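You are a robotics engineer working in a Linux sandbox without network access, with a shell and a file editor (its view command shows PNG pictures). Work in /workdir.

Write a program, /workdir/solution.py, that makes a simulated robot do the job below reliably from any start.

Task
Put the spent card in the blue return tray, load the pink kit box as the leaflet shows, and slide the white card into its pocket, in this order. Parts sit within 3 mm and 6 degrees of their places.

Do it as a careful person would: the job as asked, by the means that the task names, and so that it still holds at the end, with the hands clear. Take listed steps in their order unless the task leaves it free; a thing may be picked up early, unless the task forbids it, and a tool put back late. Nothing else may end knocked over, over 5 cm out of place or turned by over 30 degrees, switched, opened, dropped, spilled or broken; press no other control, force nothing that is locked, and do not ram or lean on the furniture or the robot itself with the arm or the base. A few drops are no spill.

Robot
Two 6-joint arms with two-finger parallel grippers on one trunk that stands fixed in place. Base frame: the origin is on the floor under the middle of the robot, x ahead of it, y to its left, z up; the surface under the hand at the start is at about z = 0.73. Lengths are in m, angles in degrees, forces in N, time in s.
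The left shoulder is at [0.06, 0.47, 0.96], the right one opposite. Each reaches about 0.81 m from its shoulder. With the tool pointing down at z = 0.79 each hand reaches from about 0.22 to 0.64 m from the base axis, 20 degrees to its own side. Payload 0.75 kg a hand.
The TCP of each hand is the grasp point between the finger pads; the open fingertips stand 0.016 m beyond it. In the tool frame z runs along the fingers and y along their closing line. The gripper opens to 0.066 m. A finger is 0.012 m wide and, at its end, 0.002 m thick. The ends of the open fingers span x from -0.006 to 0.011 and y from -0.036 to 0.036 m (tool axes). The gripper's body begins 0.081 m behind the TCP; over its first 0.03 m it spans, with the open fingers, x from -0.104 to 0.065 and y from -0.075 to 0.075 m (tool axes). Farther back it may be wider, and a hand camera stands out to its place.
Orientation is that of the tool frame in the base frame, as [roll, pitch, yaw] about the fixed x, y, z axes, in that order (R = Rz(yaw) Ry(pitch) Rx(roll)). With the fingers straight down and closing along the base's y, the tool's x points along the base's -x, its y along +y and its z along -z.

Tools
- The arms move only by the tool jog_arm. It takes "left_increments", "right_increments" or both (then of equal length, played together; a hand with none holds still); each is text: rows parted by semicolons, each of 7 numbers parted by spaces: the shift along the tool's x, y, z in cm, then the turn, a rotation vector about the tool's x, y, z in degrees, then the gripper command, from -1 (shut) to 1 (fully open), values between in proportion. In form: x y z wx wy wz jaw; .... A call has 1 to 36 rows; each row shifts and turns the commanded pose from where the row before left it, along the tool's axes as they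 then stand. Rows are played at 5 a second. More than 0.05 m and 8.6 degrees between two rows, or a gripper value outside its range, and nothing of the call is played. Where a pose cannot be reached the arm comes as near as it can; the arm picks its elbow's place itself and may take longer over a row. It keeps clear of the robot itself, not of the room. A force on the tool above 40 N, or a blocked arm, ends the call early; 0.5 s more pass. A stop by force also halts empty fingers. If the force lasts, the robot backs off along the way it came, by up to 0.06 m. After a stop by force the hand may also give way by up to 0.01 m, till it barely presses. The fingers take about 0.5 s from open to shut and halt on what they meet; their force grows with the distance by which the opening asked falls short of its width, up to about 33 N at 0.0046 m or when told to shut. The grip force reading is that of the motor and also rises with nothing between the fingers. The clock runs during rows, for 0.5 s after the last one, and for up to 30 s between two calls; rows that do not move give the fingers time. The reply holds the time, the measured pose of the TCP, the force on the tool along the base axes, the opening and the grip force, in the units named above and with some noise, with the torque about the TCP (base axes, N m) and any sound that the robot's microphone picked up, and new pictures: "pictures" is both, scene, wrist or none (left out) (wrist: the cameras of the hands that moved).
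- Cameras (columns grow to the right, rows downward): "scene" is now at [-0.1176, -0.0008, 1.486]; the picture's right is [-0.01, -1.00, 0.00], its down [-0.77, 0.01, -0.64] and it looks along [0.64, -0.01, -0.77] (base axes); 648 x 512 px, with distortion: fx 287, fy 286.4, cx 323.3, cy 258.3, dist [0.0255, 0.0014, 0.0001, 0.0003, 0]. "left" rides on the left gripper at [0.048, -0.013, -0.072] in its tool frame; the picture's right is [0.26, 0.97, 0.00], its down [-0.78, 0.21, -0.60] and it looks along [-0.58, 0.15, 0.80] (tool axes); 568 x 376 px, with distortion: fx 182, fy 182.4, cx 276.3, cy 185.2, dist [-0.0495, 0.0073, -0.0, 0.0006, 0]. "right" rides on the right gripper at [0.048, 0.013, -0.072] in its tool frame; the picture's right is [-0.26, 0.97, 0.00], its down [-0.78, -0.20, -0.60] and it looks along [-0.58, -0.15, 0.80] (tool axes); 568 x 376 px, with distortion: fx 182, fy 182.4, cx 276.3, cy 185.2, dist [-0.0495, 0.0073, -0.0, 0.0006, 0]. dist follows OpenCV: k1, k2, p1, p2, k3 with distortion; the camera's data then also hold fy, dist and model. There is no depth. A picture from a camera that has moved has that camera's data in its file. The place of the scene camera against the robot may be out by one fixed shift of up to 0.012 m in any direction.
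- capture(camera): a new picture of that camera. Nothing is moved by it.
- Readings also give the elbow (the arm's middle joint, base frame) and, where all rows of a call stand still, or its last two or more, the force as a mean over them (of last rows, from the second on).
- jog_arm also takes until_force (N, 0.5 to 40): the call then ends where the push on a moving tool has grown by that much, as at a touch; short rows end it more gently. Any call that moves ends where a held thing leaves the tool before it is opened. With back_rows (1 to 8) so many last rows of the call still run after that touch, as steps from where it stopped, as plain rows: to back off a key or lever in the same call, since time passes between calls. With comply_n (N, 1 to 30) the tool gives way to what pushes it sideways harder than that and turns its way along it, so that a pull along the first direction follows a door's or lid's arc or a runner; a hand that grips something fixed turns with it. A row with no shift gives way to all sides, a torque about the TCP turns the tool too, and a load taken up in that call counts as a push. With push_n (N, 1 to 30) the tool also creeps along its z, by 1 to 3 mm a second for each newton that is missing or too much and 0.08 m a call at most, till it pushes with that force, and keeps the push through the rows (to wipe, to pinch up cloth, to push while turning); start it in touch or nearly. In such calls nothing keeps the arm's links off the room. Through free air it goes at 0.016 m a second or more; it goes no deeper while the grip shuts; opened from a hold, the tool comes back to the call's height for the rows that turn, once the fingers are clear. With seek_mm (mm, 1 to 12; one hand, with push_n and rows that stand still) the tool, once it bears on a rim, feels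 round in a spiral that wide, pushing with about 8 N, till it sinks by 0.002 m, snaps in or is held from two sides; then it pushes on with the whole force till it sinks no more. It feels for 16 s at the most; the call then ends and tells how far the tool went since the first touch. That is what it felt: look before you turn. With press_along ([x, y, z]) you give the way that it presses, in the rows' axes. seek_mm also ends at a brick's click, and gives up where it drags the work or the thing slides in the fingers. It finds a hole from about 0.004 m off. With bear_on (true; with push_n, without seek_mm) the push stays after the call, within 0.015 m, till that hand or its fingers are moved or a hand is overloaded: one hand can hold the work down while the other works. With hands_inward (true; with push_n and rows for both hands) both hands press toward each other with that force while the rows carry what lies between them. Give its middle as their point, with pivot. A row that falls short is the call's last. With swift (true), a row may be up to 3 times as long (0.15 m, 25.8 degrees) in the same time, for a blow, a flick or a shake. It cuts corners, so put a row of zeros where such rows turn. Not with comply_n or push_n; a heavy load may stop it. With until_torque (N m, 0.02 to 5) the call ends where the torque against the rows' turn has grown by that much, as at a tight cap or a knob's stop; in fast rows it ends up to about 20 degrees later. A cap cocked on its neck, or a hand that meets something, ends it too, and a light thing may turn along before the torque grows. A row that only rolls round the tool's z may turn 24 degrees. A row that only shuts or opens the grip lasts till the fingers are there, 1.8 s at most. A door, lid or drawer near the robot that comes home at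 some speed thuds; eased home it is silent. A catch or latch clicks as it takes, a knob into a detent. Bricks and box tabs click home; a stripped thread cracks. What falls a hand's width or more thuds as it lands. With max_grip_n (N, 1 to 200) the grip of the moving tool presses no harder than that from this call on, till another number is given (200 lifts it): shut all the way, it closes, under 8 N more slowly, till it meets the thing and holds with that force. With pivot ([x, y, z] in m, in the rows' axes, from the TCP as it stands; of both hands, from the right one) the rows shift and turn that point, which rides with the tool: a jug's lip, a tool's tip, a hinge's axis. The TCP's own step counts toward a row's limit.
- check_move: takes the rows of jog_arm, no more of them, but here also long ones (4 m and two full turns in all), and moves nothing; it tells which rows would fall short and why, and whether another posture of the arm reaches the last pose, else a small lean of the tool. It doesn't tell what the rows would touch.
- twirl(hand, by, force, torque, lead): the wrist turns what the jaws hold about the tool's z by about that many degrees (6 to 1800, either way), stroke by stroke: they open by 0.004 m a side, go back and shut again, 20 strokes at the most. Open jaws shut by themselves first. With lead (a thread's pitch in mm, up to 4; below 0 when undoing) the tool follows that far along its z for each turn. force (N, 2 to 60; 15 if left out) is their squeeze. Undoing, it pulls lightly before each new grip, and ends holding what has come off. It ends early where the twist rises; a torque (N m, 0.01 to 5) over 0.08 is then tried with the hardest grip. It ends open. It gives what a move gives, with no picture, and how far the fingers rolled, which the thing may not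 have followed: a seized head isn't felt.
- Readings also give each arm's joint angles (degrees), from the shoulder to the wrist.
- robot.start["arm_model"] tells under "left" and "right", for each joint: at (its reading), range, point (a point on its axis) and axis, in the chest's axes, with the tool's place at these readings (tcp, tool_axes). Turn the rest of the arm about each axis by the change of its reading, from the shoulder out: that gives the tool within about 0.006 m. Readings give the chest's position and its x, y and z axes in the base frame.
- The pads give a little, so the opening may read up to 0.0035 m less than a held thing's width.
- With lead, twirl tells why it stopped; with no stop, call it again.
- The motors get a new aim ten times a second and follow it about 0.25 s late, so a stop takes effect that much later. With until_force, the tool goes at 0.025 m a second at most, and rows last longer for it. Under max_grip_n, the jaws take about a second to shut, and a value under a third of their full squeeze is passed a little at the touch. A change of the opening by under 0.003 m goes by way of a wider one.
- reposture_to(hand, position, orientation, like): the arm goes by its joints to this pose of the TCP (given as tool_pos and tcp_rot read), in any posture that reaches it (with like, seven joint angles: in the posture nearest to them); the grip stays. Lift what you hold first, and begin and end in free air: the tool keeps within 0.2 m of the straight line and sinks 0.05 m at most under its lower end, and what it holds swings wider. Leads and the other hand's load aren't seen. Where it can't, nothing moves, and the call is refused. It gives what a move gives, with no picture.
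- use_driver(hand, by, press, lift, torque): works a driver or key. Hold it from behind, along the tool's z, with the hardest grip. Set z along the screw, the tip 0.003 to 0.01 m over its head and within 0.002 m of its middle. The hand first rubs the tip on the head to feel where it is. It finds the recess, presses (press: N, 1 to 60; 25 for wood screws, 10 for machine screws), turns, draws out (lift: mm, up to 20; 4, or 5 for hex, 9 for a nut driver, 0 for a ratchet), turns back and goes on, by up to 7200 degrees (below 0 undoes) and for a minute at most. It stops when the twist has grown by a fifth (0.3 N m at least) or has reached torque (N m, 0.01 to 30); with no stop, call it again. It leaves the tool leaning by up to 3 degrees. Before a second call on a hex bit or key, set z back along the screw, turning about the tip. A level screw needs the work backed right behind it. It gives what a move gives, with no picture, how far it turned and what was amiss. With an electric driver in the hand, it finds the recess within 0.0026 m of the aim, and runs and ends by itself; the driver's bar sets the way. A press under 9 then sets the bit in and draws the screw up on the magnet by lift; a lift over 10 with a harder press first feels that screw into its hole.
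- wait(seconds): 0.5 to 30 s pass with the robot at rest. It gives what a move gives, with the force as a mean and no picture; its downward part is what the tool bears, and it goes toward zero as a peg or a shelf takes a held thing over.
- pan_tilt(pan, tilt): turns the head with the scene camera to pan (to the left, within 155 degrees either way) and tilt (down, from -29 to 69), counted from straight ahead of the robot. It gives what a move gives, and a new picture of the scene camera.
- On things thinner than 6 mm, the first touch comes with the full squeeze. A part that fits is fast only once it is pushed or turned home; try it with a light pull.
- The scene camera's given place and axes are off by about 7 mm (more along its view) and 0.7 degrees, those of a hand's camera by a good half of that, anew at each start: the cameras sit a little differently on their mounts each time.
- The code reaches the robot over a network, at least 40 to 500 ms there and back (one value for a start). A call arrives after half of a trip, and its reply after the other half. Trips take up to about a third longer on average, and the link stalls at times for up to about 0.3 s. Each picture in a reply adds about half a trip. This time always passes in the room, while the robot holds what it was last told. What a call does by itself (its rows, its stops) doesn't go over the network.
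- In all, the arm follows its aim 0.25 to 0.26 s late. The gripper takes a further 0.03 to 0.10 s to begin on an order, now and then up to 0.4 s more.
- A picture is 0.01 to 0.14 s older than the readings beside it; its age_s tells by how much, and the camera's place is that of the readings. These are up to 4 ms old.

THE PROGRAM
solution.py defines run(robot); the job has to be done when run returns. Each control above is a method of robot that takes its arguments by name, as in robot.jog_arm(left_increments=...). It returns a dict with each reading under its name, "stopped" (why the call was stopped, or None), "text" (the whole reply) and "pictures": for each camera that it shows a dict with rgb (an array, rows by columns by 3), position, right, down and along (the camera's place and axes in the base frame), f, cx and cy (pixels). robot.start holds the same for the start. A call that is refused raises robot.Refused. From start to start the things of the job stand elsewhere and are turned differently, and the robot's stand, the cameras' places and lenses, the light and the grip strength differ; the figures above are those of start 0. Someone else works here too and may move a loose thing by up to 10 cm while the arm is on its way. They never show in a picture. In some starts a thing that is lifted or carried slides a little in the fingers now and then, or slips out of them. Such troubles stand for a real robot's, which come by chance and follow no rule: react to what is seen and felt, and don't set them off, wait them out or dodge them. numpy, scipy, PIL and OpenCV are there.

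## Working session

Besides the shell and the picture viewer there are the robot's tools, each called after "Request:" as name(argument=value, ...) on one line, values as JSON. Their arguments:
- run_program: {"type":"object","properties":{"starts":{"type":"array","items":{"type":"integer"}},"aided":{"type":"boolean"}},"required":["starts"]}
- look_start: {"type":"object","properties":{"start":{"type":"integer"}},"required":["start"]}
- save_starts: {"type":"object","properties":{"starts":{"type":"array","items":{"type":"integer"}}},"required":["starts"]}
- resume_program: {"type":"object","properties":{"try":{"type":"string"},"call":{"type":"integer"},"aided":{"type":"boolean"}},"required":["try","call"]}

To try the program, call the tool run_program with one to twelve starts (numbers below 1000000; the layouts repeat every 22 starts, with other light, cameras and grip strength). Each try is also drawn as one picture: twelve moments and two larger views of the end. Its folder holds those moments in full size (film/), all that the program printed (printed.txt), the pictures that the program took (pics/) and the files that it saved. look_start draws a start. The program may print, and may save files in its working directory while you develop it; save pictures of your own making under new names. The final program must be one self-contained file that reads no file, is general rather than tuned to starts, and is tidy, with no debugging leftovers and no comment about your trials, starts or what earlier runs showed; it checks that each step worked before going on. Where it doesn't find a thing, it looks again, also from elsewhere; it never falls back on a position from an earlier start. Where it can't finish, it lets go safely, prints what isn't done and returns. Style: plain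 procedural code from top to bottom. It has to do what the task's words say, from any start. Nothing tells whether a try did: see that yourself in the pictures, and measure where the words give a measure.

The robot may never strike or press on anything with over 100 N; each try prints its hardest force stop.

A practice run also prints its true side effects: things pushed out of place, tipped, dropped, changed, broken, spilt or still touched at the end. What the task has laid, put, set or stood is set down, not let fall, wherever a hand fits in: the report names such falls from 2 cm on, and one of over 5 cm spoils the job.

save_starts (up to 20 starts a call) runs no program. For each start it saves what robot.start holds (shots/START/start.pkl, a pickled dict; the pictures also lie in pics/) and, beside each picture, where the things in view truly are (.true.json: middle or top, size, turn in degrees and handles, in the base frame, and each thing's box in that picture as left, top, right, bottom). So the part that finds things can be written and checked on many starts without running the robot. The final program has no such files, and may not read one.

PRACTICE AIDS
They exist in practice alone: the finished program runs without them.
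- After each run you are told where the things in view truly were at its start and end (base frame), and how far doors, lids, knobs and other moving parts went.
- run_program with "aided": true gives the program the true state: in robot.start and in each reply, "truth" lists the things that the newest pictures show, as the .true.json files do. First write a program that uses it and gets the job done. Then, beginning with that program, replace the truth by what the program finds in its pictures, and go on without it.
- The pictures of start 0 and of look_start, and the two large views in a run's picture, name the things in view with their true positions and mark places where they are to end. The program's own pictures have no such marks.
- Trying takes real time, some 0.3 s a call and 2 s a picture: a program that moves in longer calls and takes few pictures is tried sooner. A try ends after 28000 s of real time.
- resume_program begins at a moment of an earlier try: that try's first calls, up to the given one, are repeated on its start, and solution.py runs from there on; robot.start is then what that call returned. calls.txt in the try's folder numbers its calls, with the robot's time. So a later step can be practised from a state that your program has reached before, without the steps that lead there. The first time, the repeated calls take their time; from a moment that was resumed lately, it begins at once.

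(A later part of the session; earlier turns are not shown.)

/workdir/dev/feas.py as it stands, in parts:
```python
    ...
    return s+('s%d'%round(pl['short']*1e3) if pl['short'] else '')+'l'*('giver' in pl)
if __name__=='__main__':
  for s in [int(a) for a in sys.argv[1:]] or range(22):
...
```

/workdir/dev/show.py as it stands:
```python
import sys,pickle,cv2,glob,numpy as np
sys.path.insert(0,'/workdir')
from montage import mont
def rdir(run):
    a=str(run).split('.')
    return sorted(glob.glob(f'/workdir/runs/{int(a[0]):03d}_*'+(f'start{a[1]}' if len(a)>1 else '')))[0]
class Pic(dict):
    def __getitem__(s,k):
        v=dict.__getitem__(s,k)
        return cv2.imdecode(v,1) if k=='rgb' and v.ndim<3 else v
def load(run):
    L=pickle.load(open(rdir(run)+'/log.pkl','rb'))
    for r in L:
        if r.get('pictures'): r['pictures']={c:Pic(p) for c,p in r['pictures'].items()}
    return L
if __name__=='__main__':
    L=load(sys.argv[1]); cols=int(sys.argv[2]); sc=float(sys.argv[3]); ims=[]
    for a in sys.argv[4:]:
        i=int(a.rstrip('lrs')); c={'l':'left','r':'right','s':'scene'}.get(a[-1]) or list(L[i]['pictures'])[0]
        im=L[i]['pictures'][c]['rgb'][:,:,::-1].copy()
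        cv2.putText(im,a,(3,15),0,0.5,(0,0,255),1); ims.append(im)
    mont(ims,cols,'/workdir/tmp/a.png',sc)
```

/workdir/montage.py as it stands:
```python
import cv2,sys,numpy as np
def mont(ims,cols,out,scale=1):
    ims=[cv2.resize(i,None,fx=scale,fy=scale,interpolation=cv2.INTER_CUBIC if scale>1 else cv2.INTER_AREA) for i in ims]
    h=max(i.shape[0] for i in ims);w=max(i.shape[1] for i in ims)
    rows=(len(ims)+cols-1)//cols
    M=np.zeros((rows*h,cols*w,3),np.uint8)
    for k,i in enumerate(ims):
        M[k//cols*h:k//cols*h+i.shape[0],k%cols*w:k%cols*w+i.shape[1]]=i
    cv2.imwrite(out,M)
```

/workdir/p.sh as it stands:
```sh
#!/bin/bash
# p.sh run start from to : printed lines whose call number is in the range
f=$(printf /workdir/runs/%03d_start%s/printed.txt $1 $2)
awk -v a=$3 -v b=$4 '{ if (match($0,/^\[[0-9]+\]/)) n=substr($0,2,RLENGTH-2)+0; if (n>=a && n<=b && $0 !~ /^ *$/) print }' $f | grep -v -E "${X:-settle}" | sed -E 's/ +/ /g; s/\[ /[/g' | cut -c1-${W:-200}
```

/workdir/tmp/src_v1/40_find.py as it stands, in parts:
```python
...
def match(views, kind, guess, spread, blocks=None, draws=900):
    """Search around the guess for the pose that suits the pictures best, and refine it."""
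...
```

```bash
cd /workdir && export OPENBLAS_NUM_THREADS=1 && cat > dev/stops.py <<'EOF'
import sys; sys.path.insert(0,'/workdir/dev')
from off import *
import re
for run in sys.argv[1:]:
    L=load(run); print('==',run)
    for i,r in enumerate(L):
        if r['call'] in('jog_arm','reposture_to'):
            txt=r['text']
            extra=[l for l in txt.split('\n') if not re.match(r'^(t|left_|right_|chest|head)',l) and l.strip()]
            extra=[e for e in extra if not re.match(r'^(Played|played|Done|done)',e) or len(e)>40]
            if r['stopped'] or extra:
                h='left' if 'left_increments' in r['args'] or r['args'].get('hand')=='left' else 'right'
                print(i,r['tag'][12:44],h,np.array(r[h+'_joint angles'])[[0,1,3,4,5,6]].round(0),r[h+'_contact_force'],'|',' '.join(extra)[:260])
EOF
python3 dev/stops.py 15.28 15.41 15.40 15.38 | cut -c1-420
```

```text
== 15.28
3 get_ready right [ -7. -17. 104.   0.  92.  -7.] [5.9, 0.0, 3.0] | right joints allow a turn about the tool's z of: [180.0, -160.0]
4 get_ready left [ -7. -17. 104.   1.  92.  -8.] [5.9, 0.6, 3.5] | left joints allow a turn about the tool's z of: [160.0, -180.0]
6 travel<get_ready right [44. 30. 54. -0. 96.  0.] [-8.8, -8.0, -4.8] | right joints allow a turn about the tool's z of: [170.0, -170.0]
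8 travel<get_ready right [ 41.  26.  64.   3.  98. -48.] [3.3, 5.1, -1.5] | right joints allow a turn about the tool's z of: [220.0, -120.0]
10 travel<get_ready right [ 48.  15.  83.  18.  62. -18.] [6.0, 6.7, 1.0] | right joints allow a turn about the tool's z of: [190.0, -150.0]
12 travel<get_ready right [ 46.  20.  78. -15.  60.  27.] [-6.7, -6.5, -1.7] | right joints allow a turn about the tool's z of: [140.0, -200.0]
14 travel<get_ready right [41. 20. 85.  2. 31.  2.] [0.1, 0.4, 2.4] | right joints allow a turn about the tool's z of: [170.0, -170.0]
16 travel<get_ready right [36. 12. 87.  2. 72. 57.] [4.5, 5.0, -1.2] | right joints allow a turn about the tool's z of: [110.0, -230.0]
18 travel<go_home<get_ready right [-11. -20. 106.   4.  89.  -8.] [6.6, -0.7, 2.9] | right joints allow a turn about the tool's z of: [180.0, -160.0]
19 travel<get_ready left [ 50.  39.  37.  -0. 103.   1.] [-4.2, 6.5, -1.4] | left joints allow a turn about the tool's z of: [170.0, -170.0]
21 travel<get_ready left [ 49.  41.  38.   2. 112. -54.] [-0.2, -0.5, -0.1] | left joints allow a turn about the tool's z of: [120.0, -220.0]
23 travel<get_ready left [ 54.  35.  51.  16.  77. -21.] [8.5, -11.7, 2.6] | left joints allow a turn about the tool's z of: [150.0, -190.0]
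25 travel<get_ready left [ 52.  38.  48. -14.  74.  17.] [-1.3, 2.1, 0.7] | left joints allow a turn about the tool's z of: [190.0, -150.0]
27 travel<get_ready left [47. 37. 57.  2. 45. -5.] [9.5, -11.0, 2.5] | left joints allow a turn about the tool's z of: [170.0, -180.0]
29 travel<get_ready left [45. 27. 63.  2. 84. 50.] [7.7, -7.6, 0.7] | left joints allow a turn about the tool's z of: [220.0, -120.0]
31 travel<go_home<get_ready left [ -7. -17. 104.   3.  92. -11.] [6.2, 0.0, 1.1] | left joints allow a turn about the tool's z of: [160.0, -180.0]
33 travel<look_at<survey_blue left [ 14.  35.  55.   2.  89. -30.] [-9.4, 3.8, -2.1] | left joints allow a turn about the tool's z of: [140.0, -200.0]
35 travel<look_at<survey_blue left [16. 35. 55.  2. 89. 21.] [-9.2, 3.3, -2.7] | left joints allow a turn about the tool's z of: [190.0, -150.0]
37 travel<go_home<look_round<survey left [ -7. -17. 104.   2.  92. -11.] [6.8, -0.1, 3.0] | left joints allow a turn about the tool's z of: [160.0, -180.0]
39 travel<look_at<survey_blue right [ 1. 34. 58.  3. 84. 27.] [-12.0, -1.1, -2.6] | right joints allow a turn about the tool's z of: [140.0, -200.0]
41 travel<look_at<survey_blue right [ -0.  33.  59.   2.  83. -24.] [8.6, -0.2, -0.5] | right joints allow a turn about the tool's z of: [200.0, -150.0]
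43 travel<go_home<look_round<survey right [-10. -20. 106.   3.  89.  -8.] [6.6, -0.4, 2.6] | right joints allow a turn about the tool's z of: [180.0, -160.0]
45 travel<look_at<look_round<survey right [ -1. -18. 140.   3.  54.   1.] [0.9, 0.4, 3.7] | right joints allow a turn about the tool's z of: [170.0, -170.0]
47 travel<look_at<look_round<survey right [ -1.  10. 109.   2.  58.   2.] [-6.4, 1.5, -0.7] | right joints allow a turn about the tool's z of: [170.0, -170.0]
49 travel<look_at<look_round<survey right [ 3. 38. 64.  2. 75.  2.] [-11.4, -0.7, -1.4] | right joints allow a turn about the tool's z of: [170.0, -170.0]
51 travel<look_at<look_round<survey right [ 18.   7. 111.   2.  57.   2.] [5.4, 2.5, -1.1] | right joints allow a turn about the tool's z of: [170.0, -170.0]
53 travel<look_at<look_round<survey right [ 38.  -9. 131.   2.  53.   2.] [5.4, 3.0, -0.3] | right joints allow a turn about the tool's z of: [170.0, -170.0]
55 travel<look_at<look_round<survey right [60. 17. 98.  2. 62.  2.] [-3.7, -6.9, -0.8] | right joints allow a turn about the tool's z of: [170.0, -170.0]
57 travel<close_in<take<advance<ach right [ 54.  32.  59.   2.  85. -33.] [-7.5, -9.1, -1.7] | right joints allow a turn about the tool's z of: [200.0, -140.0]
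59 glide<close_in<take<advance<achi right [ 53.  36.  55.   5.  87. -34.] [-7.4, -10.4, -3.0] | right joints allow a turn about the tool's z of: [210.0, -140.0]
61 glide<close_in<take<advance<achi right [ 53.  35.  61.   4.  81. -35.] [8.7, 10.5, 1.6] | right joints allow a turn about the tool's z of: [210.0, -140.0]
62 glide<settle<close_in<take<advan right [ 53.  35.  62.   4.  80. -34.] [8.1, 12.2, 0.2] | right joints allow a turn about the tool's z of: [210.0, -140.0]
63 ke<advance<achieve right [ 53.  35.  62.   5.  80. -34.] [7.7, 9.6, 0.5] | right joints allow a turn about the tool's z of: [210.0, -140.0]
64 glide<rise<take<advance<achieve right [ 53.  35.  51.   5.  91. -34.] [-7.8, -10.7, -4.8] | right joints allow a turn about the tool's z of: [200.0, -140.0]
67 travel<hover<lay_card<advance<ac right [  3.  29.  90. -13.  29. -58.] [1.6, 0.1, 3.2] | right joints allow a turn about the tool's z of: [230.0, -110.0]
71 glide<lay_card<advance<achieve right [  5.  33.  90. -16.  26. -54.] [0.2, -0.3, 3.1] | right joints allow a turn about the tool's z of: [230.0, -120.0]
72 glide<settle<lay_card<advance<ac right [  5.  33.  90. -16.  26. -53.] [7.4, 1.0, -4.3] | right joints allow a turn about the tool's z of: [230.0, -120.0]
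73 glide<settle<lay_card<advance<ac right [  5.  33.  90. -16.  26. -53.] [7.7, 0.8, -3.7] | right joints allow a turn about the tool's z of: [230.0, -120.0]
76 glide<lay_card<advance<achieve right [  5.  38.  91. -23.  21. -46.] [2.8, 0.5, 3.4] | right joints allow a turn about the tool's z of: [220.0, -130.0]
77 glide<lay_card<advance<achieve right [  5.  39.  91. -23.  20. -46.] [0.3, 1.0, 4.1] | right joints allow a turn about the tool's z of: [220.0, -130.0]
78 y_card<advance<achieve right [  5.  39.  91. -24.  20. -46.] [2.1, 0.6, 2.6] | right joints allow a turn about the tool's z of: [220.0, -130.0]
79 glide<lay_card<advance<achieve right [  6.  38.  96. -29.  17. -39.] [9.0, 1.7, -4.2] | right joints allow a turn about the tool's z of: [210.0, -140.0]
81 glide<lay_card<advance<achieve right [  7.  36. 100. -31.  17. -36.] [8.6, 1.5, -3.6] | right joints allow a turn about the tool's z of: [210.0, -140.0]
83 glide<rise<lay_card<advance<achi right [  7.  28.  98. -21.  24. -47.] [-0.4, -0.5, -4.7] | right joints allow a turn about the tool's z of: [220.0, -130.0]
84 travel<look_at<lay_card<advance< right [ 0. 49. 56.  2. 72.  2.] [-14.0, -0.1, 0.7] | right joints allow a turn about the tool's z of: [170.0, -170.0]
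86 travel<close_in<take<advance<ach right [ -10.   37.  100.   43.   70. -140.] [8.2, -2.6, -4.1] | right joints allow a turn about the tool's z of: [310.0, -30.0]
88 glide<close_in<take<advance<achi right [  -9.   37.  101.   44.   69. -141.] [3.0, -0.8, 2.3] | right joints allow a turn about the tool's z of: [310.0, -30.0]
90 glide<close_in<take<advance<achi right [  -7.   41.  102.   46.   65. -144.] [2.4, -1.1, 1.7] | right joints allow a turn about the tool's z of: [320.0, -30.0]
91 ke<advance<achieve right [  -7.   41.  102.   47.   65. -144.] [0.4, -2.1, 5.6] | right joints allow a turn about the tool's z of: [320.0, -30.0]
92 glide<rise<take<advance<achieve right [  -7.   38.  103.   45.   66. -141.] [6.3, -0.8, -6.8] | right joints allow a turn about the tool's z of: [310.0, -30.0]
94 travel<hover<put<advance<achieve right [ 40.  36.  49. -10.  26.  11.] [-10.8, -10.3, -6.2] | right joints allow a turn about the tool's z of: [160.0, -180.0]
95 travel<hover<put<advance<achieve right [46. 59. 37. -8. 32. 14.] [-12.7, -13.8, -1.7] | right joints allow a turn about the tool's z of: [160.0, -190.0]
97 glide<lower<put<advance<achieve right [46. 63. 31. -6. 36. 12.] [-13.1, -14.0, 0.0] | right joints allow a turn about the tool's z of: [160.0, -180.0]
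99 glide<settle<lower<put<advance<a right [46. 65. 28. -6. 38. 12.] [-12.1, -13.2, -1.4] | right joints allow a turn about the tool's z of: [160.0, -180.0]
100 glide<settle<lower<put<advance<a right [46. 65. 27. -6. 38. 12.] [-7.1, -7.2, -0.2] | right joints allow a turn about the tool's z of: [160.0, -180.0]
101 glide<lower<put<advance<achieve right [46. 65. 27. -6. 38. 12.] [-12.2, -13.7, -0.1] | right joints allow a turn about the tool's z of: [160.0, -180.0]
103 glide<lower<put<advance<achieve right [46. 65. 26. -6. 37. 12.] [-13.1, -13.7, 3.7] | right joints allow a turn about the tool's z of: [160.0, -180.0]
104 glide<lower<put<advance<achieve right [46. 66. 27. -6. 36. 12.] [-2.4, -2.1, 4.0] | right joints allow a turn about the tool's z of: [160.0, -180.0]
106 glide<lower<put<advance<achieve right [46. 62. 35. -7. 32. 14.] [14.3, 14.6, -2.9] | right joints allow a turn about the tool's z of: [160.0, -190.0]
108 glide<settle<lower<put<advance<a right [46. 61. 37. -8. 30. 14.] [14.8, 15.6, -3.9] | right joints allow a turn about the tool's z of: [160.0, -190.0]
109 glide<settle<lower<put<advance<a right [46. 61. 37. -8. 30. 14.] [13.5, 13.6, -3.4] | right joints allow a turn about the tool's z of: [160.0, -190.0]
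110 glide<lower<put<advance<achieve right [46. 62. 39. -9. 26. 16.] [4.6, 3.8, 2.8] | right joints allow a turn about the tool's z of: [160.0, -190.0]
112 en_and_withdraw<put<advance<achi right [ 46.  62.  40. -10.  26.  16.] [-2.5, -3.0, 1.8] | right joints allow a turn about the tool's z of: [160.0, -190.0]
113 glide<open_and_withdraw<put<adva right [ 47.  52.  50. -10.  25.  17.] [11.3, 11.9, -1.2] | right joints allow a turn about the tool's z of: [160.0, -190.0]
115 travel<close_in<take<advance<ach right [ 66.  13. 134. -54.  33. 125.] [-0.6, 1.9, 1.9] | right joints allow a turn about the tool's z of: [50.0, -300.0]
116 travel<close_in<take<advance<ach right [ 66.  13. 134. -54.  33. 125.] [-0.7, 1.3, 1.6] | right joints allow a turn about the tool's z of: [50.0, -300.0]
118 glide<close_in<take<advance<achi right [ 65.  16. 134. -57.  32. 128.] [-1.0, 0.0, 2.9] | right joints allow a turn about the tool's z of: [40.0, -70.0]
120 glide<close_in<take<advance<achi right [ 63.  23. 134. -67.  29. 138.] [-2.7, -4.7, 3.8] | right joints allow a turn about the tool's z of: [30.0, -70.0]
121 glide<settle<close_in<take<advan right [ 63.  23. 134. -67.  29. 138.] [-3.2, -4.0, 2.7] | right joints allow a turn about the tool's z of: [30.0, -80.0]
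122 glide<settle<close_in<take<advan right [ 63.  23. 133. -67.  29. 138.] [-1.9, -3.4, 2.1] | right joints allow a turn about the tool's z of: [30.0, -80.0]
123 ke<advance<achieve right [ 63.  24. 133. -67.  29. 138.] [-1.8, -3.0, 2.9] | right joints allow a turn about the tool's z of: [30.0, -80.0]
124 glide<rise<take<advance<achieve right [ 63.  19. 133. -61.  30. 132.] [3.2, 3.8, -6.5] | right joints allow a turn about the tool's z of: [40.0, -150.0]
126 travel<hover<put<advance<achieve right [49. 45. 47. -2. 50. 26.] [-10.9, -10.9, -4.1] | right joints allow a turn about the tool's z of: [150.0, -200.0]
127 travel<hover<put<advance<achieve right [49. 59. 32.  2. 54.  2.] [-12.1, -13.3, -3.0] | right joints allow a turn about the tool's z of: [170.0, -170.0]
129 glide<lower<put<advance<achieve right [49. 58. 35.  2. 50.  1.] [2.4, 3.6, -4.0] | right joints allow a turn about the tool's z of: [170.0, -170.0]
130 glide<lower<put<advance<achieve right [49. 58. 35.  2. 50.  1.] [13.3, 15.4, -2.4] | right joints allow a turn about the tool's z of: [170.0, -170.0]
132 glide<lower<put<advance<achieve right [49. 57. 37.  3. 49.  1.] [12.9, 15.7, -2.7] | right joints allow a turn about the tool's z of: [170.0, -170.0]
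133 glide<lower<put<advance<achieve right [49. 58. 37.  2. 49.  2.] [-11.7, -13.4, -1.9] | right joints allow a turn about the tool's z of: [170.0, -170.0]
135 glide<settle<lower<put<advance<a right [49. 58. 36.  2. 49.  1.] [-11.5, -12.6, -2.6] | right joints allow a turn about the tool's z of: [170.0, -170.0]
136 glide<settle<lower<put<advance<a right [49. 58. 34.  2. 50.  1.] [6.1, 7.2, -4.0] | right joints allow a turn about the tool's z of: [170.0, -170.0]
137 glide<settle<lower<put<advance<a right [49. 58. 35.  2. 50.  1.] [13.1, 15.9, -2.0] | right joints allow a turn about the tool's z of: [170.0, -170.0]
138 glide<settle<lower<put<advance<a right [49. 58. 36.  2. 50.  1.] [-2.6, -3.3, -4.7] | right joints allow a turn about the tool's z of: [170.0, -170.0]
139 glide<lower<put<advance<achieve right [49. 59. 37.  2. 46.  1.] [7.3, 7.6, 12.8] | right joints allow a turn about the tool's z of: [170.0, -170.0]
141 en_and_withdraw<put<advance<achi right [49. 59. 38.  2. 46.  1.] [-5.9, -8.7, 4.1] | right joints allow a turn about the tool's z of: [170.0, -170.0]
142 glide<open_and_withdraw<put<adva right [49. 51. 45.  2. 47.  1.] [10.2, 12.3, -1.0] | right joints allow a turn about the tool's z of: [170.0, -170.0]
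144 travel<close_in<take<advance<ach right [  -4.    4.  145.   39.   38. -131.] [5.6, 0.4, -3.2] | right joints allow a turn about the tool's z of: [300.0, -40.0]
145 travel<close_in<take<advance<ach right [  -4.    4.  145.   39.   38. -131.] [6.9, -0.5, -3.5] | right joints allow a turn about the tool's z of: [300.0, -40.0]
147 glide<close_in<take<advance<achi right [  -4.    5.  147.   42.   35. -134.] [1.0, -1.8, 3.5] | right joints allow a turn about the tool's z of: [310.0, -40.0]
149 glide<close_in<take<advance<achi right [  -2.   13.  147.   49.   30. -141.] [-3.7, -0.6, 3.8] | right joints allow a turn about the tool's z of: [310.0, -30.0]
150 glide<settle<close_in<take<advan right [  -2.   14.  146.   49.   29. -142.] [-4.7, -0.8, 4.1] | right joints allow a turn about the tool's z of: [310.0, -30.0]
151 glide<settle<close_in<take<advan right [  -2.   13.  146.   49.   30. -142.] [-0.6, 0.0, -3.5] | right joints allow a turn about the tool's z of: [310.0, -30.0]
152 ke<advance<achieve right [  -2.   13.  146.   49.   30. -142.] [0.1, -0.8, 0.1] | right joints allow a turn about the tool's z of: [310.0, -30.0]
153 glide<rise<take<advance<achieve right [  -2.    8.  146.   44.   33. -136.] [1.0, 0.2, -6.6] | right joints allow a turn about the tool's z of: [310.0, -40.0]
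155 travel<hover<put<advance<achieve right [ 49.  54.  37.  15.  65. -31.] [-10.6, -13.4, -2.6] | right joints allow a turn about the tool's z of: [200.0, -140.0]
157 glide<lower<put<advance<achieve right [ 50.  55.  37.  15.  64. -31.] [2.9, 3.9, 0.8] | right joints allow a turn about the tool's z of: [200.0, -140.0]
159 glide<settle<lower<put<advance<a right [ 50.  56.  35.  14.  66. -30.] [-11.2, -14.2, -2.3] | right joints allow a turn about the tool's z of: [200.0, -140.0]
160 glide<settle<lower<put<advance<a right [ 50.  56.  35.  14.  65. -30.] [11.5, 13.8, -2.0] | right joints allow a turn about the tool's z of: [200.0, -140.0]
161 glide<settle<lower<put<advance<a right [ 50.  56.  35.  14.  65. -30.] [13.0, 14.3, -2.1] | right joints allow a turn about the tool's z of: [200.0, -140.0]
< truncated lines 100-1361 >
... 29. 98. -6. 54. -4.] [-4.7, -3.3, 1.6] | right joints allow a turn about the tool's z of: [180.0, -170.0]
119 glide<close_in<take<advance<achi right [37. 30. 99. -6. 52. -4.] [0.9, 0.9, 3.4] | right joints allow a turn about the tool's z of: [180.0, -170.0]
121 glide<close_in<take<advance<achi right [ 37.  34. 100.  -6.  47.  -4.] [-1.1, -0.7, 2.2] | right joints allow a turn about the tool's z of: [180.0, -170.0]
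122 ke<advance<achieve right [ 37.  34. 100.  -6.  47.  -4.] [-4.1, -3.5, 3.1] | right joints allow a turn about the tool's z of: [180.0, -170.0]
123 glide<rise<take<advance<achieve right [37. 31. 99. -6. 50. -4.] [-1.0, -1.7, -6.2] | right joints allow a turn about the tool's z of: [180.0, -170.0]
125 travel<hover<put<advance<achieve right [  63.   43.   74.   -2.   65. -101.] [1.8, 1.2, 1.5] | right joints allow a turn about the tool's z of: [270.0, -70.0]
127 glide<lower<put<advance<achieve right [  63.   44.   74.   -2.   63. -101.] [0.2, 1.5, 1.8] | right joints allow a turn about the tool's z of: [270.0, -70.0]
129 glide<lower<put<advance<achieve right [  63.   45.   76.   -1.   60. -102.] [0.6, 2.5, 0.2] | right joints allow a turn about the tool's z of: [270.0, -70.0]
131 glide<lower<put<advance<achieve right [  63.   46.   76.   -2.   58. -102.] [1.2, 1.9, 1.6] | right joints allow a turn about the tool's z of: [270.0, -70.0]
133 en_and_withdraw<put<advance<achi right [  63.   46.   76.   -2.   58. -102.] [-1.6, -3.8, 2.1] | right joints allow a turn about the tool's z of: [270.0, -70.0]
134 glide<open_and_withdraw<put<adva right [  62.   41.   76.   -2.   64. -102.] [-1.4, -0.9, -4.4] | right joints allow a turn about the tool's z of: [270.0, -70.0]
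135 travel<go_home<take<advance<achi right [ -8. -19. 108.  -5.  92.  -8.] [4.8, 0.2, 1.1] | right joints allow a turn about the tool's z of: [180.0, -160.0]
136 travel<close_in<take<advance<ach left [ 68.  37.  84. -10.  43.  18.] [0.9, -1.4, 4.2] | left joints allow a turn about the tool's z of: [190.0, -150.0]
138 glide<close_in<take<advance<achi left [67. 39. 83. -9. 42. 17.] [-3.1, 6.8, 1.6] | left joints allow a turn about the tool's z of: [190.0, -150.0]
140 glide<close_in<take<advance<achi left [67. 44. 81. -9. 38. 18.] [-2.6, 5.9, 2.7] | left joints allow a turn about the tool's z of: [190.0, -150.0]
141 ke<advance<achieve left [67. 45. 81. -9. 38. 18.] [-3.6, 8.7, 2.0] | left joints allow a turn about the tool's z of: [190.0, -150.0]
142 glide<rise<take<advance<achieve left [67. 42. 81. -9. 41. 17.] [0.6, -3.4, -5.8] | left joints allow a turn about the tool's z of: [190.0, -160.0]
144 travel<hover<put<advance<achieve left [30. 29. 80. -1. 56. -4.] [-2.3, 1.5, 0.0] | left joints allow a turn about the tool's z of: [170.0, -180.0]
146 glide<lower<put<advance<achieve left [30. 30. 82. -1. 53. -4.] [0.9, -1.2, 1.2] | left joints allow a turn about the tool's z of: [170.0, -180.0]
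148 glide<settle<lower<put<advance<a left [30. 30. 83. -2. 50. -4.] [9.3, -5.1, -2.4] | left joints allow a turn about the tool's z of: [170.0, -180.0]
149 glide<lower<put<advance<achieve left [30. 30. 84. -2. 49. -4.] [8.7, -4.6, -3.7] | left joints allow a turn about the tool's z of: [170.0, -180.0]
151 glide<settle<lower<put<advance<a left [30. 30. 84. -2. 49. -4.] [0.8, -0.2, 0.4] | left joints allow a turn about the tool's z of: [170.0, -180.0]
152 glide<lower<put<advance<achieve left [30. 32. 85. -2. 46. -4.] [1.2, -0.4, 4.9] | left joints allow a turn about the tool's z of: [170.0, -180.0]
154 en_and_withdraw<put<advance<achi left [30. 32. 85. -2. 46. -4.] [0.9, -0.4, 2.4] | left joints allow a turn about the tool's z of: [170.0, -180.0]
155 glide<open_and_withdraw<put<adva left [30. 27. 84. -2. 52. -4.] [-0.1, -0.1, -4.4] | left joints allow a turn about the tool's z of: [170.0, -180.0]
157 travel<go_home<take<advance<achi left [ -3. -17. 104.  -1.  91.  -8.] [3.6, 0.0, 0.5] | left joints allow a turn about the tool's z of: [160.0, -180.0]
158 travel<close_in<take<advance<ach right [27. 34. 90. -5. 58.  5.] [-6.2, -3.9, 1.9] | right joints allow a turn about the tool's z of: [170.0, -180.0]
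160 glide<close_in<take<advance<achi right [27. 35. 90. -6. 56.  5.] [-5.0, -1.4, 2.5] | right joints allow a turn about the tool's z of: [170.0, -180.0]
162 glide<close_in<take<advance<achi right [26. 39. 90. -6. 52.  5.] [0.8, 0.6, 2.8] | right joints allow a turn about the tool's z of: [170.0, -180.0]
163 glide<settle<close_in<take<advan right [26. 39. 90. -6. 52.  5.] [2.9, 2.9, -5.1] | right joints allow a turn about the tool's z of: [170.0, -180.0]
164 ke<advance<achieve right [26. 39. 90. -5. 52.  5.] [7.1, 4.7, -0.2] | right joints allow a turn about the tool's z of: [170.0, -180.0]
165 glide<rise<take<advance<achieve right [26. 36. 90. -5. 54.  5.] [-0.3, 0.1, -5.6] | right joints allow a turn about the tool's z of: [170.0, -180.0]
167 travel<hover<put<advance<achieve right [ 64.  44.  72.  -7.  67. -86.] [2.1, 1.5, 0.9] | right joints allow a turn about the tool's z of: [260.0, -80.0]
169 glide<lower<put<advance<achieve right [ 65.  44.  73.  -7.  65. -86.] [1.2, 1.5, 1.6] | right joints allow a turn about the tool's z of: [260.0, -80.0]
171 glide<settle<lower<put<advance<a right [ 63.  42.  76.  -3.  62. -89.] [5.1, 10.4, -4.3] | right joints allow a turn about the tool's z of: [260.0, -80.0]
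172 glide<settle<lower<put<advance<a right [ 63.  42.  76.  -3.  63. -90.] [0.3, 0.8, 1.2] | right joints allow a turn about the tool's z of: [260.0, -80.0]
173 glide<lower<put<advance<achieve right [ 63.  44.  76.  -3.  61. -90.] [0.2, -0.5, 0.8] | right joints allow a turn about the tool's z of: [260.0, -80.0]
175 glide<lower<put<advance<achieve right [ 63.  46.  76.  -2.  60. -90.] [-0.9, -0.5, 1.7] | right joints allow a turn about the tool's z of: [260.0, -80.0]
177 en_and_withdraw<put<advance<achi right [ 63.  46.  76.  -2.  60. -90.] [-0.8, -2.2, 1.5] | right joints allow a turn about the tool's z of: [260.0, -80.0]
178 glide<open_and_withdraw<put<adva right [ 63.  41.  75.  -2.  66. -90.] [-0.9, -0.8, -4.4] | right joints allow a turn about the tool's z of: [260.0, -80.0]
179 travel<go_home<take<advance<achi right [ -8. -18. 108.  -4.  92.  -8.] [6.8, -0.1, 3.0] | right joints allow a turn about the tool's z of: [180.0, -160.0]
180 travel<close_in<take<advance<ach left [ 67.  48.  63.  -3.  68. -78.] [0.6, -1.9, 2.8] | left joints allow a turn about the tool's z of: [90.0, -250.0]
181 travel<close_in<take<advance<ach left [ 67.  48.  63.  -3.  68. -78.] [1.0, -1.8, 1.8] | left joints allow a turn about the tool's z of: [90.0, -250.0]
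183 glide<close_in<take<advance<achi left [ 66.  50.  61.  -2.  68. -78.] [-4.9, 10.1, 1.8] | left joints allow a turn about the tool's z of: [90.0, -250.0]
185 glide<close_in<take<advance<achi left [ 66.  53.  61.  -2.  64. -78.] [-0.5, -0.3, 2.5] | left joints allow a turn about the tool's z of: [90.0, -250.0]
186 ke<advance<achieve left [ 66.  54.  61.  -2.  64. -78.] [-3.9, 8.3, 1.0] | left joints allow a turn about the tool's z of: [90.0, -250.0]
187 glide<rise<take<advance<achieve left [ 66.  51.  61.  -2.  67. -78.] [-0.8, 0.7, -5.3] | left joints allow a turn about the tool's z of: [90.0, -250.0]
189 travel<hover<put<advance<achieve left [35. 24. 75. -2. 81.  0.] [1.8, -1.6, 1.1] | left joints allow a turn about the tool's z of: [170.0, -170.0]
190 travel<hover<put<advance<achieve left [35. 27. 82. -2. 70.  1.] [1.3, -1.2, 2.0] | left joints allow a turn about the tool's z of: [170.0, -170.0]
192 glide<lower<put<advance<achieve left [35. 28. 84. -2. 67.  0.] [1.9, -1.3, 1.4] | left joints allow a turn about the tool's z of: [170.0, -170.0]
193 glide<lower<put<advance<achieve left [35. 28. 85. -2. 66.  0.] [1.7, -1.7, -0.2] | left joints allow a turn about the tool's z of: [170.0, -170.0]
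195 glide<lower<put<advance<achieve left [35. 28. 85. -1. 66. -0.] [1.0, -1.7, 1.2] | left joints allow a turn about the tool's z of: [170.0, -170.0]
197 glide<settle<lower<put<advance<a left [35. 28. 85. -1. 66. -0.] [0.7, -0.2, 0.5] | left joints allow a turn about the tool's z of: [170.0, -170.0]
198 glide<settle<lower<put<advance<a left [35. 28. 85. -1. 65. -0.] [1.0, -0.8, 1.7] | left joints allow a turn about the tool's z of: [170.0, -170.0]
199 glide<settle<lower<put<advance<a left [35. 28. 85. -1. 65. -0.] [0.7, -2.5, 0.6] | left joints allow a turn about the tool's z of: [170.0, -170.0]
200 glide<settle<lower<put<advance<a left [34. 28. 85. -1. 65. -0.] [-2.3, 2.2, -0.6] | left joints allow a turn about the tool's z of: [170.0, -170.0]
201 glide<lower<put<advance<achieve left [34. 30. 86. -1. 63. -0.] [1.6, -2.8, 3.8] | left joints allow a turn about the tool's z of: [170.0, -170.0]
203 en_and_withdraw<put<advance<achi left [34. 30. 86. -1. 62. -0.] [-1.2, 0.7, 1.2] | left joints allow a turn about the tool's z of: [170.0, -170.0]
204 glide<open_and_withdraw<put<adva left [34. 26. 83. -1. 69. -0.] [-0.4, 0.9, -4.0] | left joints allow a turn about the tool's z of: [170.0, -170.0]
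206 travel<close_in<take<advance<ach left [71. 58. 48. -8. 59. 16.] [-3.6, 8.7, 1.5] | left joints allow a turn about the tool's z of: [190.0, -160.0]
208 glide<close_in<take<advance<achi left [71. 59. 48. -7. 57. 15.] [0.0, -4.0, 3.1] | left joints allow a turn about the tool's z of: [190.0, -160.0]
210 glide<close_in<take<advance<achi left [71. 63. 46. -7. 55. 14.] [-5.4, 12.1, 1.6] | left joints allow a turn about the tool's z of: [120.0, -160.0]
211 glide<settle<close_in<take<advan left [71. 63. 45. -6. 55. 13.] [3.5, -10.3, -3.7] | left joints allow a turn about the tool's z of: [180.0, -160.0]
212 ke<advance<achieve left [71. 63. 45. -6. 55. 13.] [0.1, 1.6, 0.0] | left joints allow a turn about the tool's z of: [180.0, -160.0]
213 glide<rise<take<advance<achieve left [71. 60. 46. -6. 57. 13.] [4.5, -12.6, -5.5] | left joints allow a turn about the tool's z of: [180.0, -160.0]
215 travel<hover<put<advance<achieve left [71. 48. 28. -5. 86. 10.] [0.9, -2.5, 3.4] | left joints allow a turn about the tool's z of: [180.0, -160.0] stopped in row 11 (left hand): the held thing left the tool; the commanded pose is now the measured one
216 travel<go_home<look_round<search left [ -3. -17. 106.  -0.  90.  -8.] [5.3, -0.1, 2.5] | left joints allow a turn about the tool's z of: [160.0, -180.0]
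218 travel<look_at<look_round<search right [ 56.  12. 105.  -7.  64.   1.] [-3.3, -5.1, 0.3] | right joints allow a turn about the tool's z of: [170.0, -170.0]
220 travel<look_at<look_round<search right [69. 48. 45. -6. 89.  0.] [-5.5, -14.2, -2.0] | right joints allow a turn about the tool's z of: [170.0, -170.0]
222 travel<look_at<look_round<search right [39. 22. 90. -6. 70.  0.] [7.9, 5.9, 0.6] | right joints allow a turn about the tool's z of: [170.0, -170.0]
224 travel<look_at<search_part<find_ right [ 69.  38.  79. -15.  52.  33.] [-2.3, -7.9, 1.5] | right joints allow a turn about the tool's z of: [140.0, -200.0]
226 travel<look_at<search_part<find_ right [67. 45. 48. -6. 88.  0.] [-6.2, -11.7, -2.0] | right joints allow a turn about the tool's z of: [170.0, -170.0]
228 travel<go_home<take<advance<achi right [ -7. -19. 107.  -5.  92.  -7.] [7.0, -1.0, 3.8] | right joints allow a turn about the tool's z of: [180.0, -160.0]
229 travel<close_in<take<advance<ach left [ 76.  37.  95. -46.  47. 102.] [-0.9, -2.3, 2.2] | left joints allow a turn about the tool's z of: [40.0, -50.0]
230 travel<close_in<take<advance<ach left [ 76.  37.  95. -46.  47. 102.] [0.3, -2.0, 2.1] | left joints allow a turn about the tool's z of: [40.0, -50.0]
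232 travel<close_in<take<advance<ach left [ 74.  32. 105. -54.  32.  90.] [1.6, -8.4, -3.2] | left joints allow a turn about the tool's z of: [70.0, -80.0]
234 glide<close_in<take<advance<achi left [ 73.  34. 105. -55.  31.  92.] [-2.4, 5.7, 2.8] | left joints allow a turn about the tool's z of: [20.0, -70.0]
236 glide<close_in<take<advance<achi left [ 73.  38. 102. -58.  29.  95.] [-3.2, 5.2, 3.8] | left joints allow a turn about the tool's z of: [20.0, -80.0]
237 ke<advance<achieve left [ 72.  38. 102. -59.  29.  95.] [-1.9, 5.5, 4.4] | left joints allow a turn about the tool's z of: [20.0, -80.0]
238 glide<rise<take<advance<achieve left [ 72.  35. 103. -55.  30.  91.] [2.7, -6.8, -6.3] | left joints allow a turn about the tool's z of: [130.0, -80.0]
240 travel<hover<put<advance<achieve left [ 69.  24.  99. -41.  30.  97.] [0.9, -2.0, 0.8] | left joints allow a turn about the tool's z of: [270.0, -80.0] stopped in row 9 (left hand): the held thing left the tool; the commanded pose is now the measured one
241 travel<go_home<look_round<search left [ -1. -17. 104.  -2.  91.  -7.] [5.7, 0.4, 1.9] | left joints allow a turn about the tool's z of: [160.0, -180.0]
243 travel<look_at<look_round<search right [69. 48. 44. -6. 90.  0.] [-5.3, -14.4, -1.8] | right joints allow a turn about the tool's z of: [170.0, -170.0]
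245 travel<look_at<look_round<search right [53. 35. 54. -6. 77. -0.] [1.5, 2.0, 3.2] | right joints allow a turn about the tool's z of: [170.0, -170.0]
247 travel<look_at<look_round<search right [ 56.  12. 104.  -6.  65.   1.] [1.2, 0.3, 3.8] | right joints allow a turn about the tool's z of: [170.0, -170.0]
249 travel<look_at<search_part<find_ right [ 64.  30.  93. -16.  46.  35.] [-2.5, -7.0, 2.1] | right joints allow a turn about the tool's z of: [140.0, -210.0]
251 travel<look_at<search_part<find_ right [ 62.  17. 100.  -6.  49.   0.] [3.0, 8.6, -2.0] | right joints allow a turn about the tool's z of: [170.0, -170.0]
253 travel<close_in<take<advance<ach right [ 10.  21. 116.  -5.  43. -20.] [1.8, 1.2, 3.2] | right joints allow a turn about the tool's z of: [190.0, -150.0]
255 glide<close_in<take<advance<achi right [ 10.  22. 118.  -6.  41. -21.] [1.8, 0.5, 3.0] | right joints allow a turn about the tool's z of: [190.0, -150.0]
257 glide<close_in<take<advance<achi right [ 10.  26. 119.  -6.  36. -21.] [1.4, -0.2, 3.8] | right joints allow a turn about the tool's z of: [190.0, -150.0]
258 ke<advance<achieve right [ 10.  26. 119.  -6.  36. -21.] [3.0, 0.4, 10.5] | right joints allow a turn about the tool's z of: [190.0, -150.0]
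259 glide<rise<take<advance<achieve right [ 10.  22. 119.  -6.  40. -21.] [0.8, 0.1, -5.5] | right joints allow a turn about the tool's z of: [190.0, -150.0]
261 travel<hover<put<advance<achieve right [ 54.  25. 110.  -5.  45. -38.] [1.2, 0.9, 2.0] | right joints allow a turn about the tool's z of: [210.0, -130.0]
263 glide<lower<put<advance<achieve right [ 54.  26. 110.  -4.  43. -39.] [0.9, 1.9, 3.1] | right joints allow a turn about the tool's z of: [210.0, -130.0] heard: thud
265 ke_stock<achieve right [ 54.  26. 110.  -3.  43. -40.] [-1.1, -0.7, 0.1] | right joints allow a turn about the tool's z of: [210.0, -130.0] stopped in row 1 (right hand): the held thing left the tool; the commanded pose is now the measured one
```

```bash
cd /workdir && export OPENBLAS_NUM_THREADS=1 && cat > dev/stops.py <<'EOF'
import sys; sys.path.insert(0,'/workdir/dev')
from off import *
import re
def extras(r):
    return [l for l in r['text'].split('\n') if not re.match(r'^(t:|left_|right_|chest|head|(left|right) joints allow)',l) and l.strip()]
if __name__=='__main__':
  for run in sys.argv[1:]:
    L=load(run); print('==',run); seen={}
    for i,r in enumerate(L):
        if r['call'] in('jog_arm','reposture_to'):
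            extra=extras(r)
            if r['stopped'] or extra:
                h='left' if 'left_increments' in r['args'] or r['args'].get('hand')=='left' else 'right'
                key=re.sub(r'[-\d.]+','',' '.join(extra))[:60]; seen[key]=seen.get(key,0)+1
                print(i,r['tag'][12:30],h[0],np.array(r[h+'_joint angles'])[[0,1,3,4,5,6]].round(0).astype(int).tolist(),'|',' '.join(extra)[:230 if seen[key]<2 else 70])
EOF
python3 dev/stops.py 15.28 15.41 15.40 | cut -c1-330 | head -70
```

```text
== 15.28
237 glide<settle<lower r [42, 62, 21, 2, 86, 6] | stops so far: 1, the hardest at 40 N stopped in row 4 (right hand): the force on the tool passed its limit at 40 N (the readings are from after the stop); the commanded pose is now the measured one
238 ke_stock<achieve r [42, 62, 22, 2, 86, 6] | stops so far: 1, the hardest at 40 N
240 travel<hover<put<a r [42, 56, 27, 2, 83, 6] | stops so far: 1, the hardest at 40 N
242 glide<lower<put<ad r [42, 59, 26, 2, 82, 6] | stops so far: 1, the hardest at 40 N
243 glide<lower<put<ad r [42, 59, 26, 2, 82, 6] | stops so far: 1, the hardest at 40 N
245 glide<settle<lower r [43, 59, 30, 2, 79, 6] | stops so far: 1, the hardest at 40 N
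246 glide<settle<lower r [43, 58, 28, 2, 80, 6] | stops so far: 1, the hardest at 40 N
247 glide<settle<lower r [43, 58, 28, 2, 81, 6] | stops so far: 1, the hardest at 40 N
248 glide<settle<lower r [42, 58, 28, 2, 81, 6] | stops so far: 1, the hardest at 40 N
249 glide<lower<put<ad r [43, 59, 29, 1, 80, 6] | stops so far: 1, the hardest at 40 N
251 glide<settle<lower r [42, 60, 27, 2, 82, 6] | stops so far: 1, the hardest at 40 N
252 glide<settle<lower r [42, 62, 23, 2, 84, 6] | stops so far: 1, the hardest at 40 N
253 glide<settle<lower r [42, 58, 24, 2, 82, 6] | stops so far: 1, the hardest at 40 N
254 glide<settle<lower r [42, 61, 25, 2, 83, 5] | stops so far: 1, the hardest at 40 N
255 glide<lower<put<ad r [42, 59, 28, 2, 80, 6] | stops so far: 1, the hardest at 40 N
256 glide<lower<put<ad r [42, 61, 29, 2, 79, 6] | stops so far: 1, the hardest at 40 N
258 en_and_withdraw<pu r [42, 61, 29, 2, 79, 6] | stops so far: 1, the hardest at 40 N
259 glide<open_and_wit r [42, 58, 22, 2, 86, 5] | stops so far: 1, the hardest at 40 N
261 travel<close_in<ta r [61, 32, 96, 1, 48, -86] | stops so far: 1, the hardest at 40 N
263 glide<close_in<tak r [61, 34, 96, 1, 47, -86] | stops so far: 1, the hardest at 40 N
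265 glide<close_in<tak r [61, 37, 96, 2, 44, -84] | stops so far: 1, the hardest at 40 N
266 glide<settle<close r [61, 37, 96, 2, 44, -85] | stops so far: 1, the hardest at 40 N
267 glide<settle<close r [61, 37, 96, 2, 44, -86] | stops so far: 1, the hardest at 40 N
268 ke<advance<achieve r [61, 37, 96, 2, 44, -86] | stops so far: 1, the hardest at 40 N
269 glide<rise<take<ad r [61, 32, 96, 2, 46, -85] | stops so far: 1, the hardest at 40 N
271 travel<hover<put<a r [47, 52, 38, 4, 88, -1] | stops so far: 1, the hardest at 40 N
273 glide<lower<put<ad r [47, 48, 46, 4, 80, -1] | stops so far: 1, the hardest at 40 N
274 glide<lower<put<ad r [47, 50, 47, 4, 80, -1] | stops so far: 1, the hardest at 40 N
276 glide<settle<lower r [47, 50, 46, 4, 80, 0] | stops so far: 1, the hardest at 40 N
277 glide<settle<lower r [47, 50, 46, 3, 80, 0] | stops so far: 1, the hardest at 40 N
278 glide<lower<put<ad r [47, 50, 47, 3, 79, 0] | stops so far: 1, the hardest at 40 N
280 glide<settle<lower r [47, 50, 46, 3, 80, 0] | stops so far: 1, the hardest at 40 N
281 glide<settle<lower r [47, 49, 46, 2, 80, 0] | stops so far: 1, the hardest at 40 N
282 glide<settle<lower r [47, 50, 47, 3, 79, 1] | stops so far: 1, the hardest at 40 N
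283 glide<settle<lower r [47, 50, 47, 3, 80, 1] | stops so far: 1, the hardest at 40 N
284 glide<lower<put<ad r [47, 50, 47, 3, 78, 1] | stops so far: 1, the hardest at 40 N
285 glide<lower<put<ad r [47, 51, 48, 3, 77, 0] | stops so far: 1, the hardest at 40 N
287 en_and_withdraw<pu r [47, 51, 48, 3, 77, 0] | stops so far: 1, the hardest at 40 N
288 glide<open_and_wit r [47, 49, 43, 2, 83, 0] | stops so far: 1, the hardest at 40 N
290 travel<close_in<ta r [-2, 16, 118, 6, 40, -3] | stops so far: 1, the hardest at 40 N
292 glide<close_in<tak r [-3, 18, 120, 7, 37, -3] | stops so far: 1, the hardest at 40 N
294 glide<close_in<tak r [-3, 25, 120, 6, 32, -3] | stops so far: 1, the hardest at 40 N
295 glide<settle<close r [-2, 25, 120, 6, 31, -3] | stops so far: 1, the hardest at 40 N
296 glide<settle<close r [-2, 25, 120, 5, 31, -1] | stops so far: 1, the hardest at 40 N
297 glide<settle<close r [-2, 25, 120, 5, 31, -2] | stops so far: 1, the hardest at 40 N
298 glide<settle<close r [-2, 25, 120, 4, 31, 0] | stops so far: 1, the hardest at 40 N
299 ke<advance<achieve r [-2, 24, 120, 4, 31, 0] | stops so far: 1, the hardest at 40 N
300 glide<rise<take<ad r [-3, 21, 120, 5, 34, 0] | stops so far: 1, the hardest at 40 N
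302 travel<hover<put<a r [31, 52, 38, 0, 84, -12] | stops so far: 1, the hardest at 40 N
304 glide<lower<put<ad r [31, 54, 40, 1, 83, -12] | stops so far: 1, the hardest at 40 N
306 glide<settle<lower r [31, 52, 40, 1, 83, -12] | stops so far: 1, the hardest at 40 N
307 glide<settle<lower r [31, 54, 40, 1, 82, -13] | stops so far: 1, the hardest at 40 N
308 glide<settle<lower r [31, 53, 40, 2, 82, -13] | stops so far: 1, the hardest at 40 N
309 glide<settle<lower r [31, 53, 41, 2, 82, -14] | stops so far: 1, the hardest at 40 N
310 glide<lower<put<ad r [31, 53, 41, 3, 82, -14] | stops so far: 1, the hardest at 40 N
312 glide<settle<lower r [31, 52, 42, 3, 81, -15] | stops so far: 1, the hardest at 40 N
313 glide<settle<lower r [31, 52, 42, 3, 81, -15] | stops so far: 1, the hardest at 40 N
314 glide<lower<put<ad r [31, 53, 43, 3, 79, -15] | stops so far: 1, the hardest at 40 N
315 glide<lower<put<ad r [31, 53, 43, 3, 79, -15] | stops so far: 1, the hardest at 40 N
317 en_and_withdraw<pu r [31, 53, 43, 3, 79, -15] | stops so far: 1, the hardest at 40 N
318 glide<open_and_wit r [31, 53, 34, 4, 88, -15] | stops so far: 1, the hardest at 40 N
320 travel<close_in<ta r [-23, 5, 140, 7, 32, -5] | stops so far: 1, the hardest at 40 N
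321 travel<close_in<ta r [-23, 5, 140, 7, 32, -5] | stops so far: 1, the hardest at 40 N
323 glide<close_in<tak r [-24, 7, 141, 8, 27, -6] | stops so far: 1, the hardest at 40 N
325 glide<close_in<tak r [-23, 11, 142, 12, 22, -8] | stops so far: 2, the hardest at 64 N stopped in row 6 (right hand): th
326 travel<close_in<ta r [-24, 4, 141, 1, 31, 0] | stops so far: 2, the hardest at 64 N
328 glide<close_in<tak r [-24, 6, 141, 1, 29, 0] | stops so far: 2, the hardest at 64 N
330 glide<close_in<tak r [-24, 14, 142, 2, 20, -1] | stops so far: 2, the hardest at 64 N
331 ke<advance<achieve r [-24, 14, 142, 2, 20, -1] | stops so far: 2, the hardest at 64 NTraceback (most recent call last):
  File "/workdir/dev/stops.py", line 15, in <module>
    print(i,r['tag'][12:30],h[0],np.array(r[h+'_joint angles'])[[0,1,3,4,5,6]].round(0).astype(int).tolist(),'|',' '.join(extra)[:230 if seen[key]<2 else 70])
    ~~~~~^^^^^^^^^^^^^^^^^^^^^^^^^^^^^^^^^^^^^^^^^^^^^^^^^^^^^^^^^^^^^^^^^^^^^^^^^^^^^^^^^^^^^^^^^^^^^^^^^^^^^^^^^^^^^^^^^^^^^^^^^^^^^^^^^^^^^^^^^^^^^^^^^^^^^
BrokenPipeError: [Errno 32] Broken pipe
```

```bash
cd /workdir && export OPENBLAS_NUM_THREADS=1 && sed -i 's/    return \[l for l in r\[.text.\].split(.\\n.) if not re.match(r.^(t:|/    return [l for l in r["text"].split("\\n") if not re.match(r'"'"'^(stops so far|t:|/' dev/stops.py && sed -i 's/if r\[.stopped.\] or extra:/if extra:/' dev/stops.py && python3 dev/stops.py 15.28 15.41 15.40 | cut -c1-300 | head -50;  ./p.sh 15 28 319 326; ./p.sh 15 28 230 237
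```

```text
== 15.28
237 glide<settle<lower r [42, 62, 21, 2, 86, 6] | stopped in row 4 (right hand): the force on the tool passed its limit at 40 N (the readings are from after the stop); the commanded pose is now the measured one
325 glide<close_in<tak r [-23, 11, 142, 12, 22, -8] | stopped in row 6 (right hand): the force on the tool passed its limit 
== 15.41
418 travel<hover<put<a r [39, 69, 26, -16, 29, 18] | stopped in row 5 (right hand): the force on the tool passed its limit at 40 N (the readings are from after the stop); the commanded pose is now the measured one
421 travel<hover<put<a r [42, 67, 29, -19, 32, 24] | stopped in row 7 (right hand): the force on the tool passed its limit 
== 15.40
474 glide<lower<put<ad l [73, 59, 77, -73, 75, 139] | the left forearm leant on something, up to 6 N
478 glide<settle<lower l [73, 60, 76, -73, 76, 138] | left hand out of reach, approached as far as the arm can: row 2 (row 2: the arm would meet the robot's body; short by 0.007 m and 1.0 degrees)
479 glide<settle<lower l [73, 60, 76, -73, 76, 138] | left hand out of reach, approached as far as the arm can: row 2 (row 2
480 glide<settle<lower l [73, 60, 76, -73, 76, 138] | left hand out of reach, approached as far as the arm can: row 2 (row 2
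481 glide<lower<put<ad l [73, 60, 76, -73, 76, 138] | left hand out of reach, approached as far as the arm can: row 4 (row 4
482 glide<lower<put<ad l [73, 60, 76, -73, 76, 138] | the left forearm leant on something, up to 6 N
485 glide<open_and_wit l [76, 50, 79, -71, 79, 136] | the left forearm leant on something, up to 5 N
548 glide<settle<close l [57, 51, 64, -18, 64, -70] | stopped in row 6 (left hand): the force on the tool passed its limit at 45 N (the readings are from after the stop); the commanded pose is now the measured one
553 glide<close_in<tak l [55, 45, 78, -15, 44, -124] | stopped in row 4 (left hand): the force on the tool passed its limit a
560 glide<close_in<tak l [54, 47, 80, -14, 43, -129] | stopped in row 5 (left hand): the force on the tool passed its limit a
569 travel<hover<put<a l [53, 43, 58, -24, 70, -119] | stopped in row 21 (left hand): the force on the tool passed its limit 
577 glide<settle<lower l [44, 53, 48, -17, 57, -137] | stopped in row 5 (left hand): the force on the tool passed its limit a
594 en_and_withdraw<pu l [38, 31, 122, -48, 41, -50] | stopped in row 1 (left hand): the force on the tool passed its limit a
[319] locate bump stop (40.8 -109.7 90.4 | yaw 50.2 lean 2.1) moved [0.72 -0.43 -3.64 0.59 1.97 0.14] 60 0.87 0.75 (202, 0.88) 
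[319] truth [([41, -110, 94], -58.0, 0), ([-216, -518, 0], -83.0, 0)]
[319] PLAN bump stop (-214.0 -516.7 1.4 | yaw -0.0 lean 0.0) -3.2 right take [0. 0. 23.] (-211.2 -517.7 32.4 | yaw 160.0 lean 180.0) -> goal (-40.0 -110.0 94.0 | yaw 0.0 lean 0.0)
[322] locate bump stop (-220.9 -518.5 -3.9 | yaw -0.0 lean 0.0) moved [-6.88 -1.82 -5.3 -0.01 0.01 0. ] 75 0.65 0.87 ('nobox', 0) 
[324] locate bump stop (-220.1 -518.9 -5.4 | yaw -0.0 lean 0.1) moved [0.79 -0.43 -1.48 0.01 0.04 -0. ] 154 0.66 0.85 ('nobox', 0) 
Setback: the right arm stopped: stopped in row 6 (right hand): the force on the tool passed its limit at 64 N (the readings are from after the stop); the commanded pose is now the measured one.
[325] SETBACK 628.6
[325] truth [([41, -110, 94], -58.0, 0), ([-216, -520, -1], -83.0, 5)]
[325] PLAN bump stop (-220.1 -518.9 -5.4 | yaw -0.0 lean 0.1) -4.7 right take [0. 0. 23.] (-217.2 -520.0 25.6 | yaw 160.0 lean 179.9) -> goal (-40.0 -110.0 94.0 | yaw 0.0 lean 0.0)
[230] locate stopper (-239.9 -255.5 23.1 | yaw 16.7 lean 2.2) moved [0.16 -3.29 -1.06 1.6 0.08 0.24] 59 0.88 0.78 ('nobox', 0) w 22.9
[230] PLAN stopper (-239.9 -255.5 23.1 | yaw 16.7 lean 2.2) -0.2 right carry [-0.07 3.29 21.79] (-1.6 -0.7 127.2 | yaw -140.2 lean 170.2) -> goal (0.0 0.0 97.0 | yaw 0.0 lean 0.0)
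[233] locate stopper (0.3 -1.0 122.0 | yaw 120.0 lean 0.6) moved [0.03 0.74 1.37 -1.61 -0.01 0.3 ] 58 0.83 0.71 (175, 0.86) w 22.3
[234] stage 0 [-4.7 -5.1 -11.4] [-10.4, -9.2, 7.0]
[235] locate stopper (-5.3 -5.4 106.2 | yaw 120.5 lean 1.4) moved [0.03 0.57 0.85 -0.79 -0.2 0.7 ] 58 0.88 0.74 (160, 0.85) w 23.0
Setback: the right arm stopped: stopped in row 4 (right hand): the force on the tool passed its limit at 40 N (the readings are from after the stop); the commanded pose is now the measured one.
[237] SETBACK 483.1
[237] truth [([-5, -4, 127], -91.0, 0), ([70, 0, 97], 91.0, 0), ([-233, -27, 0], 70.0, 0)]
```

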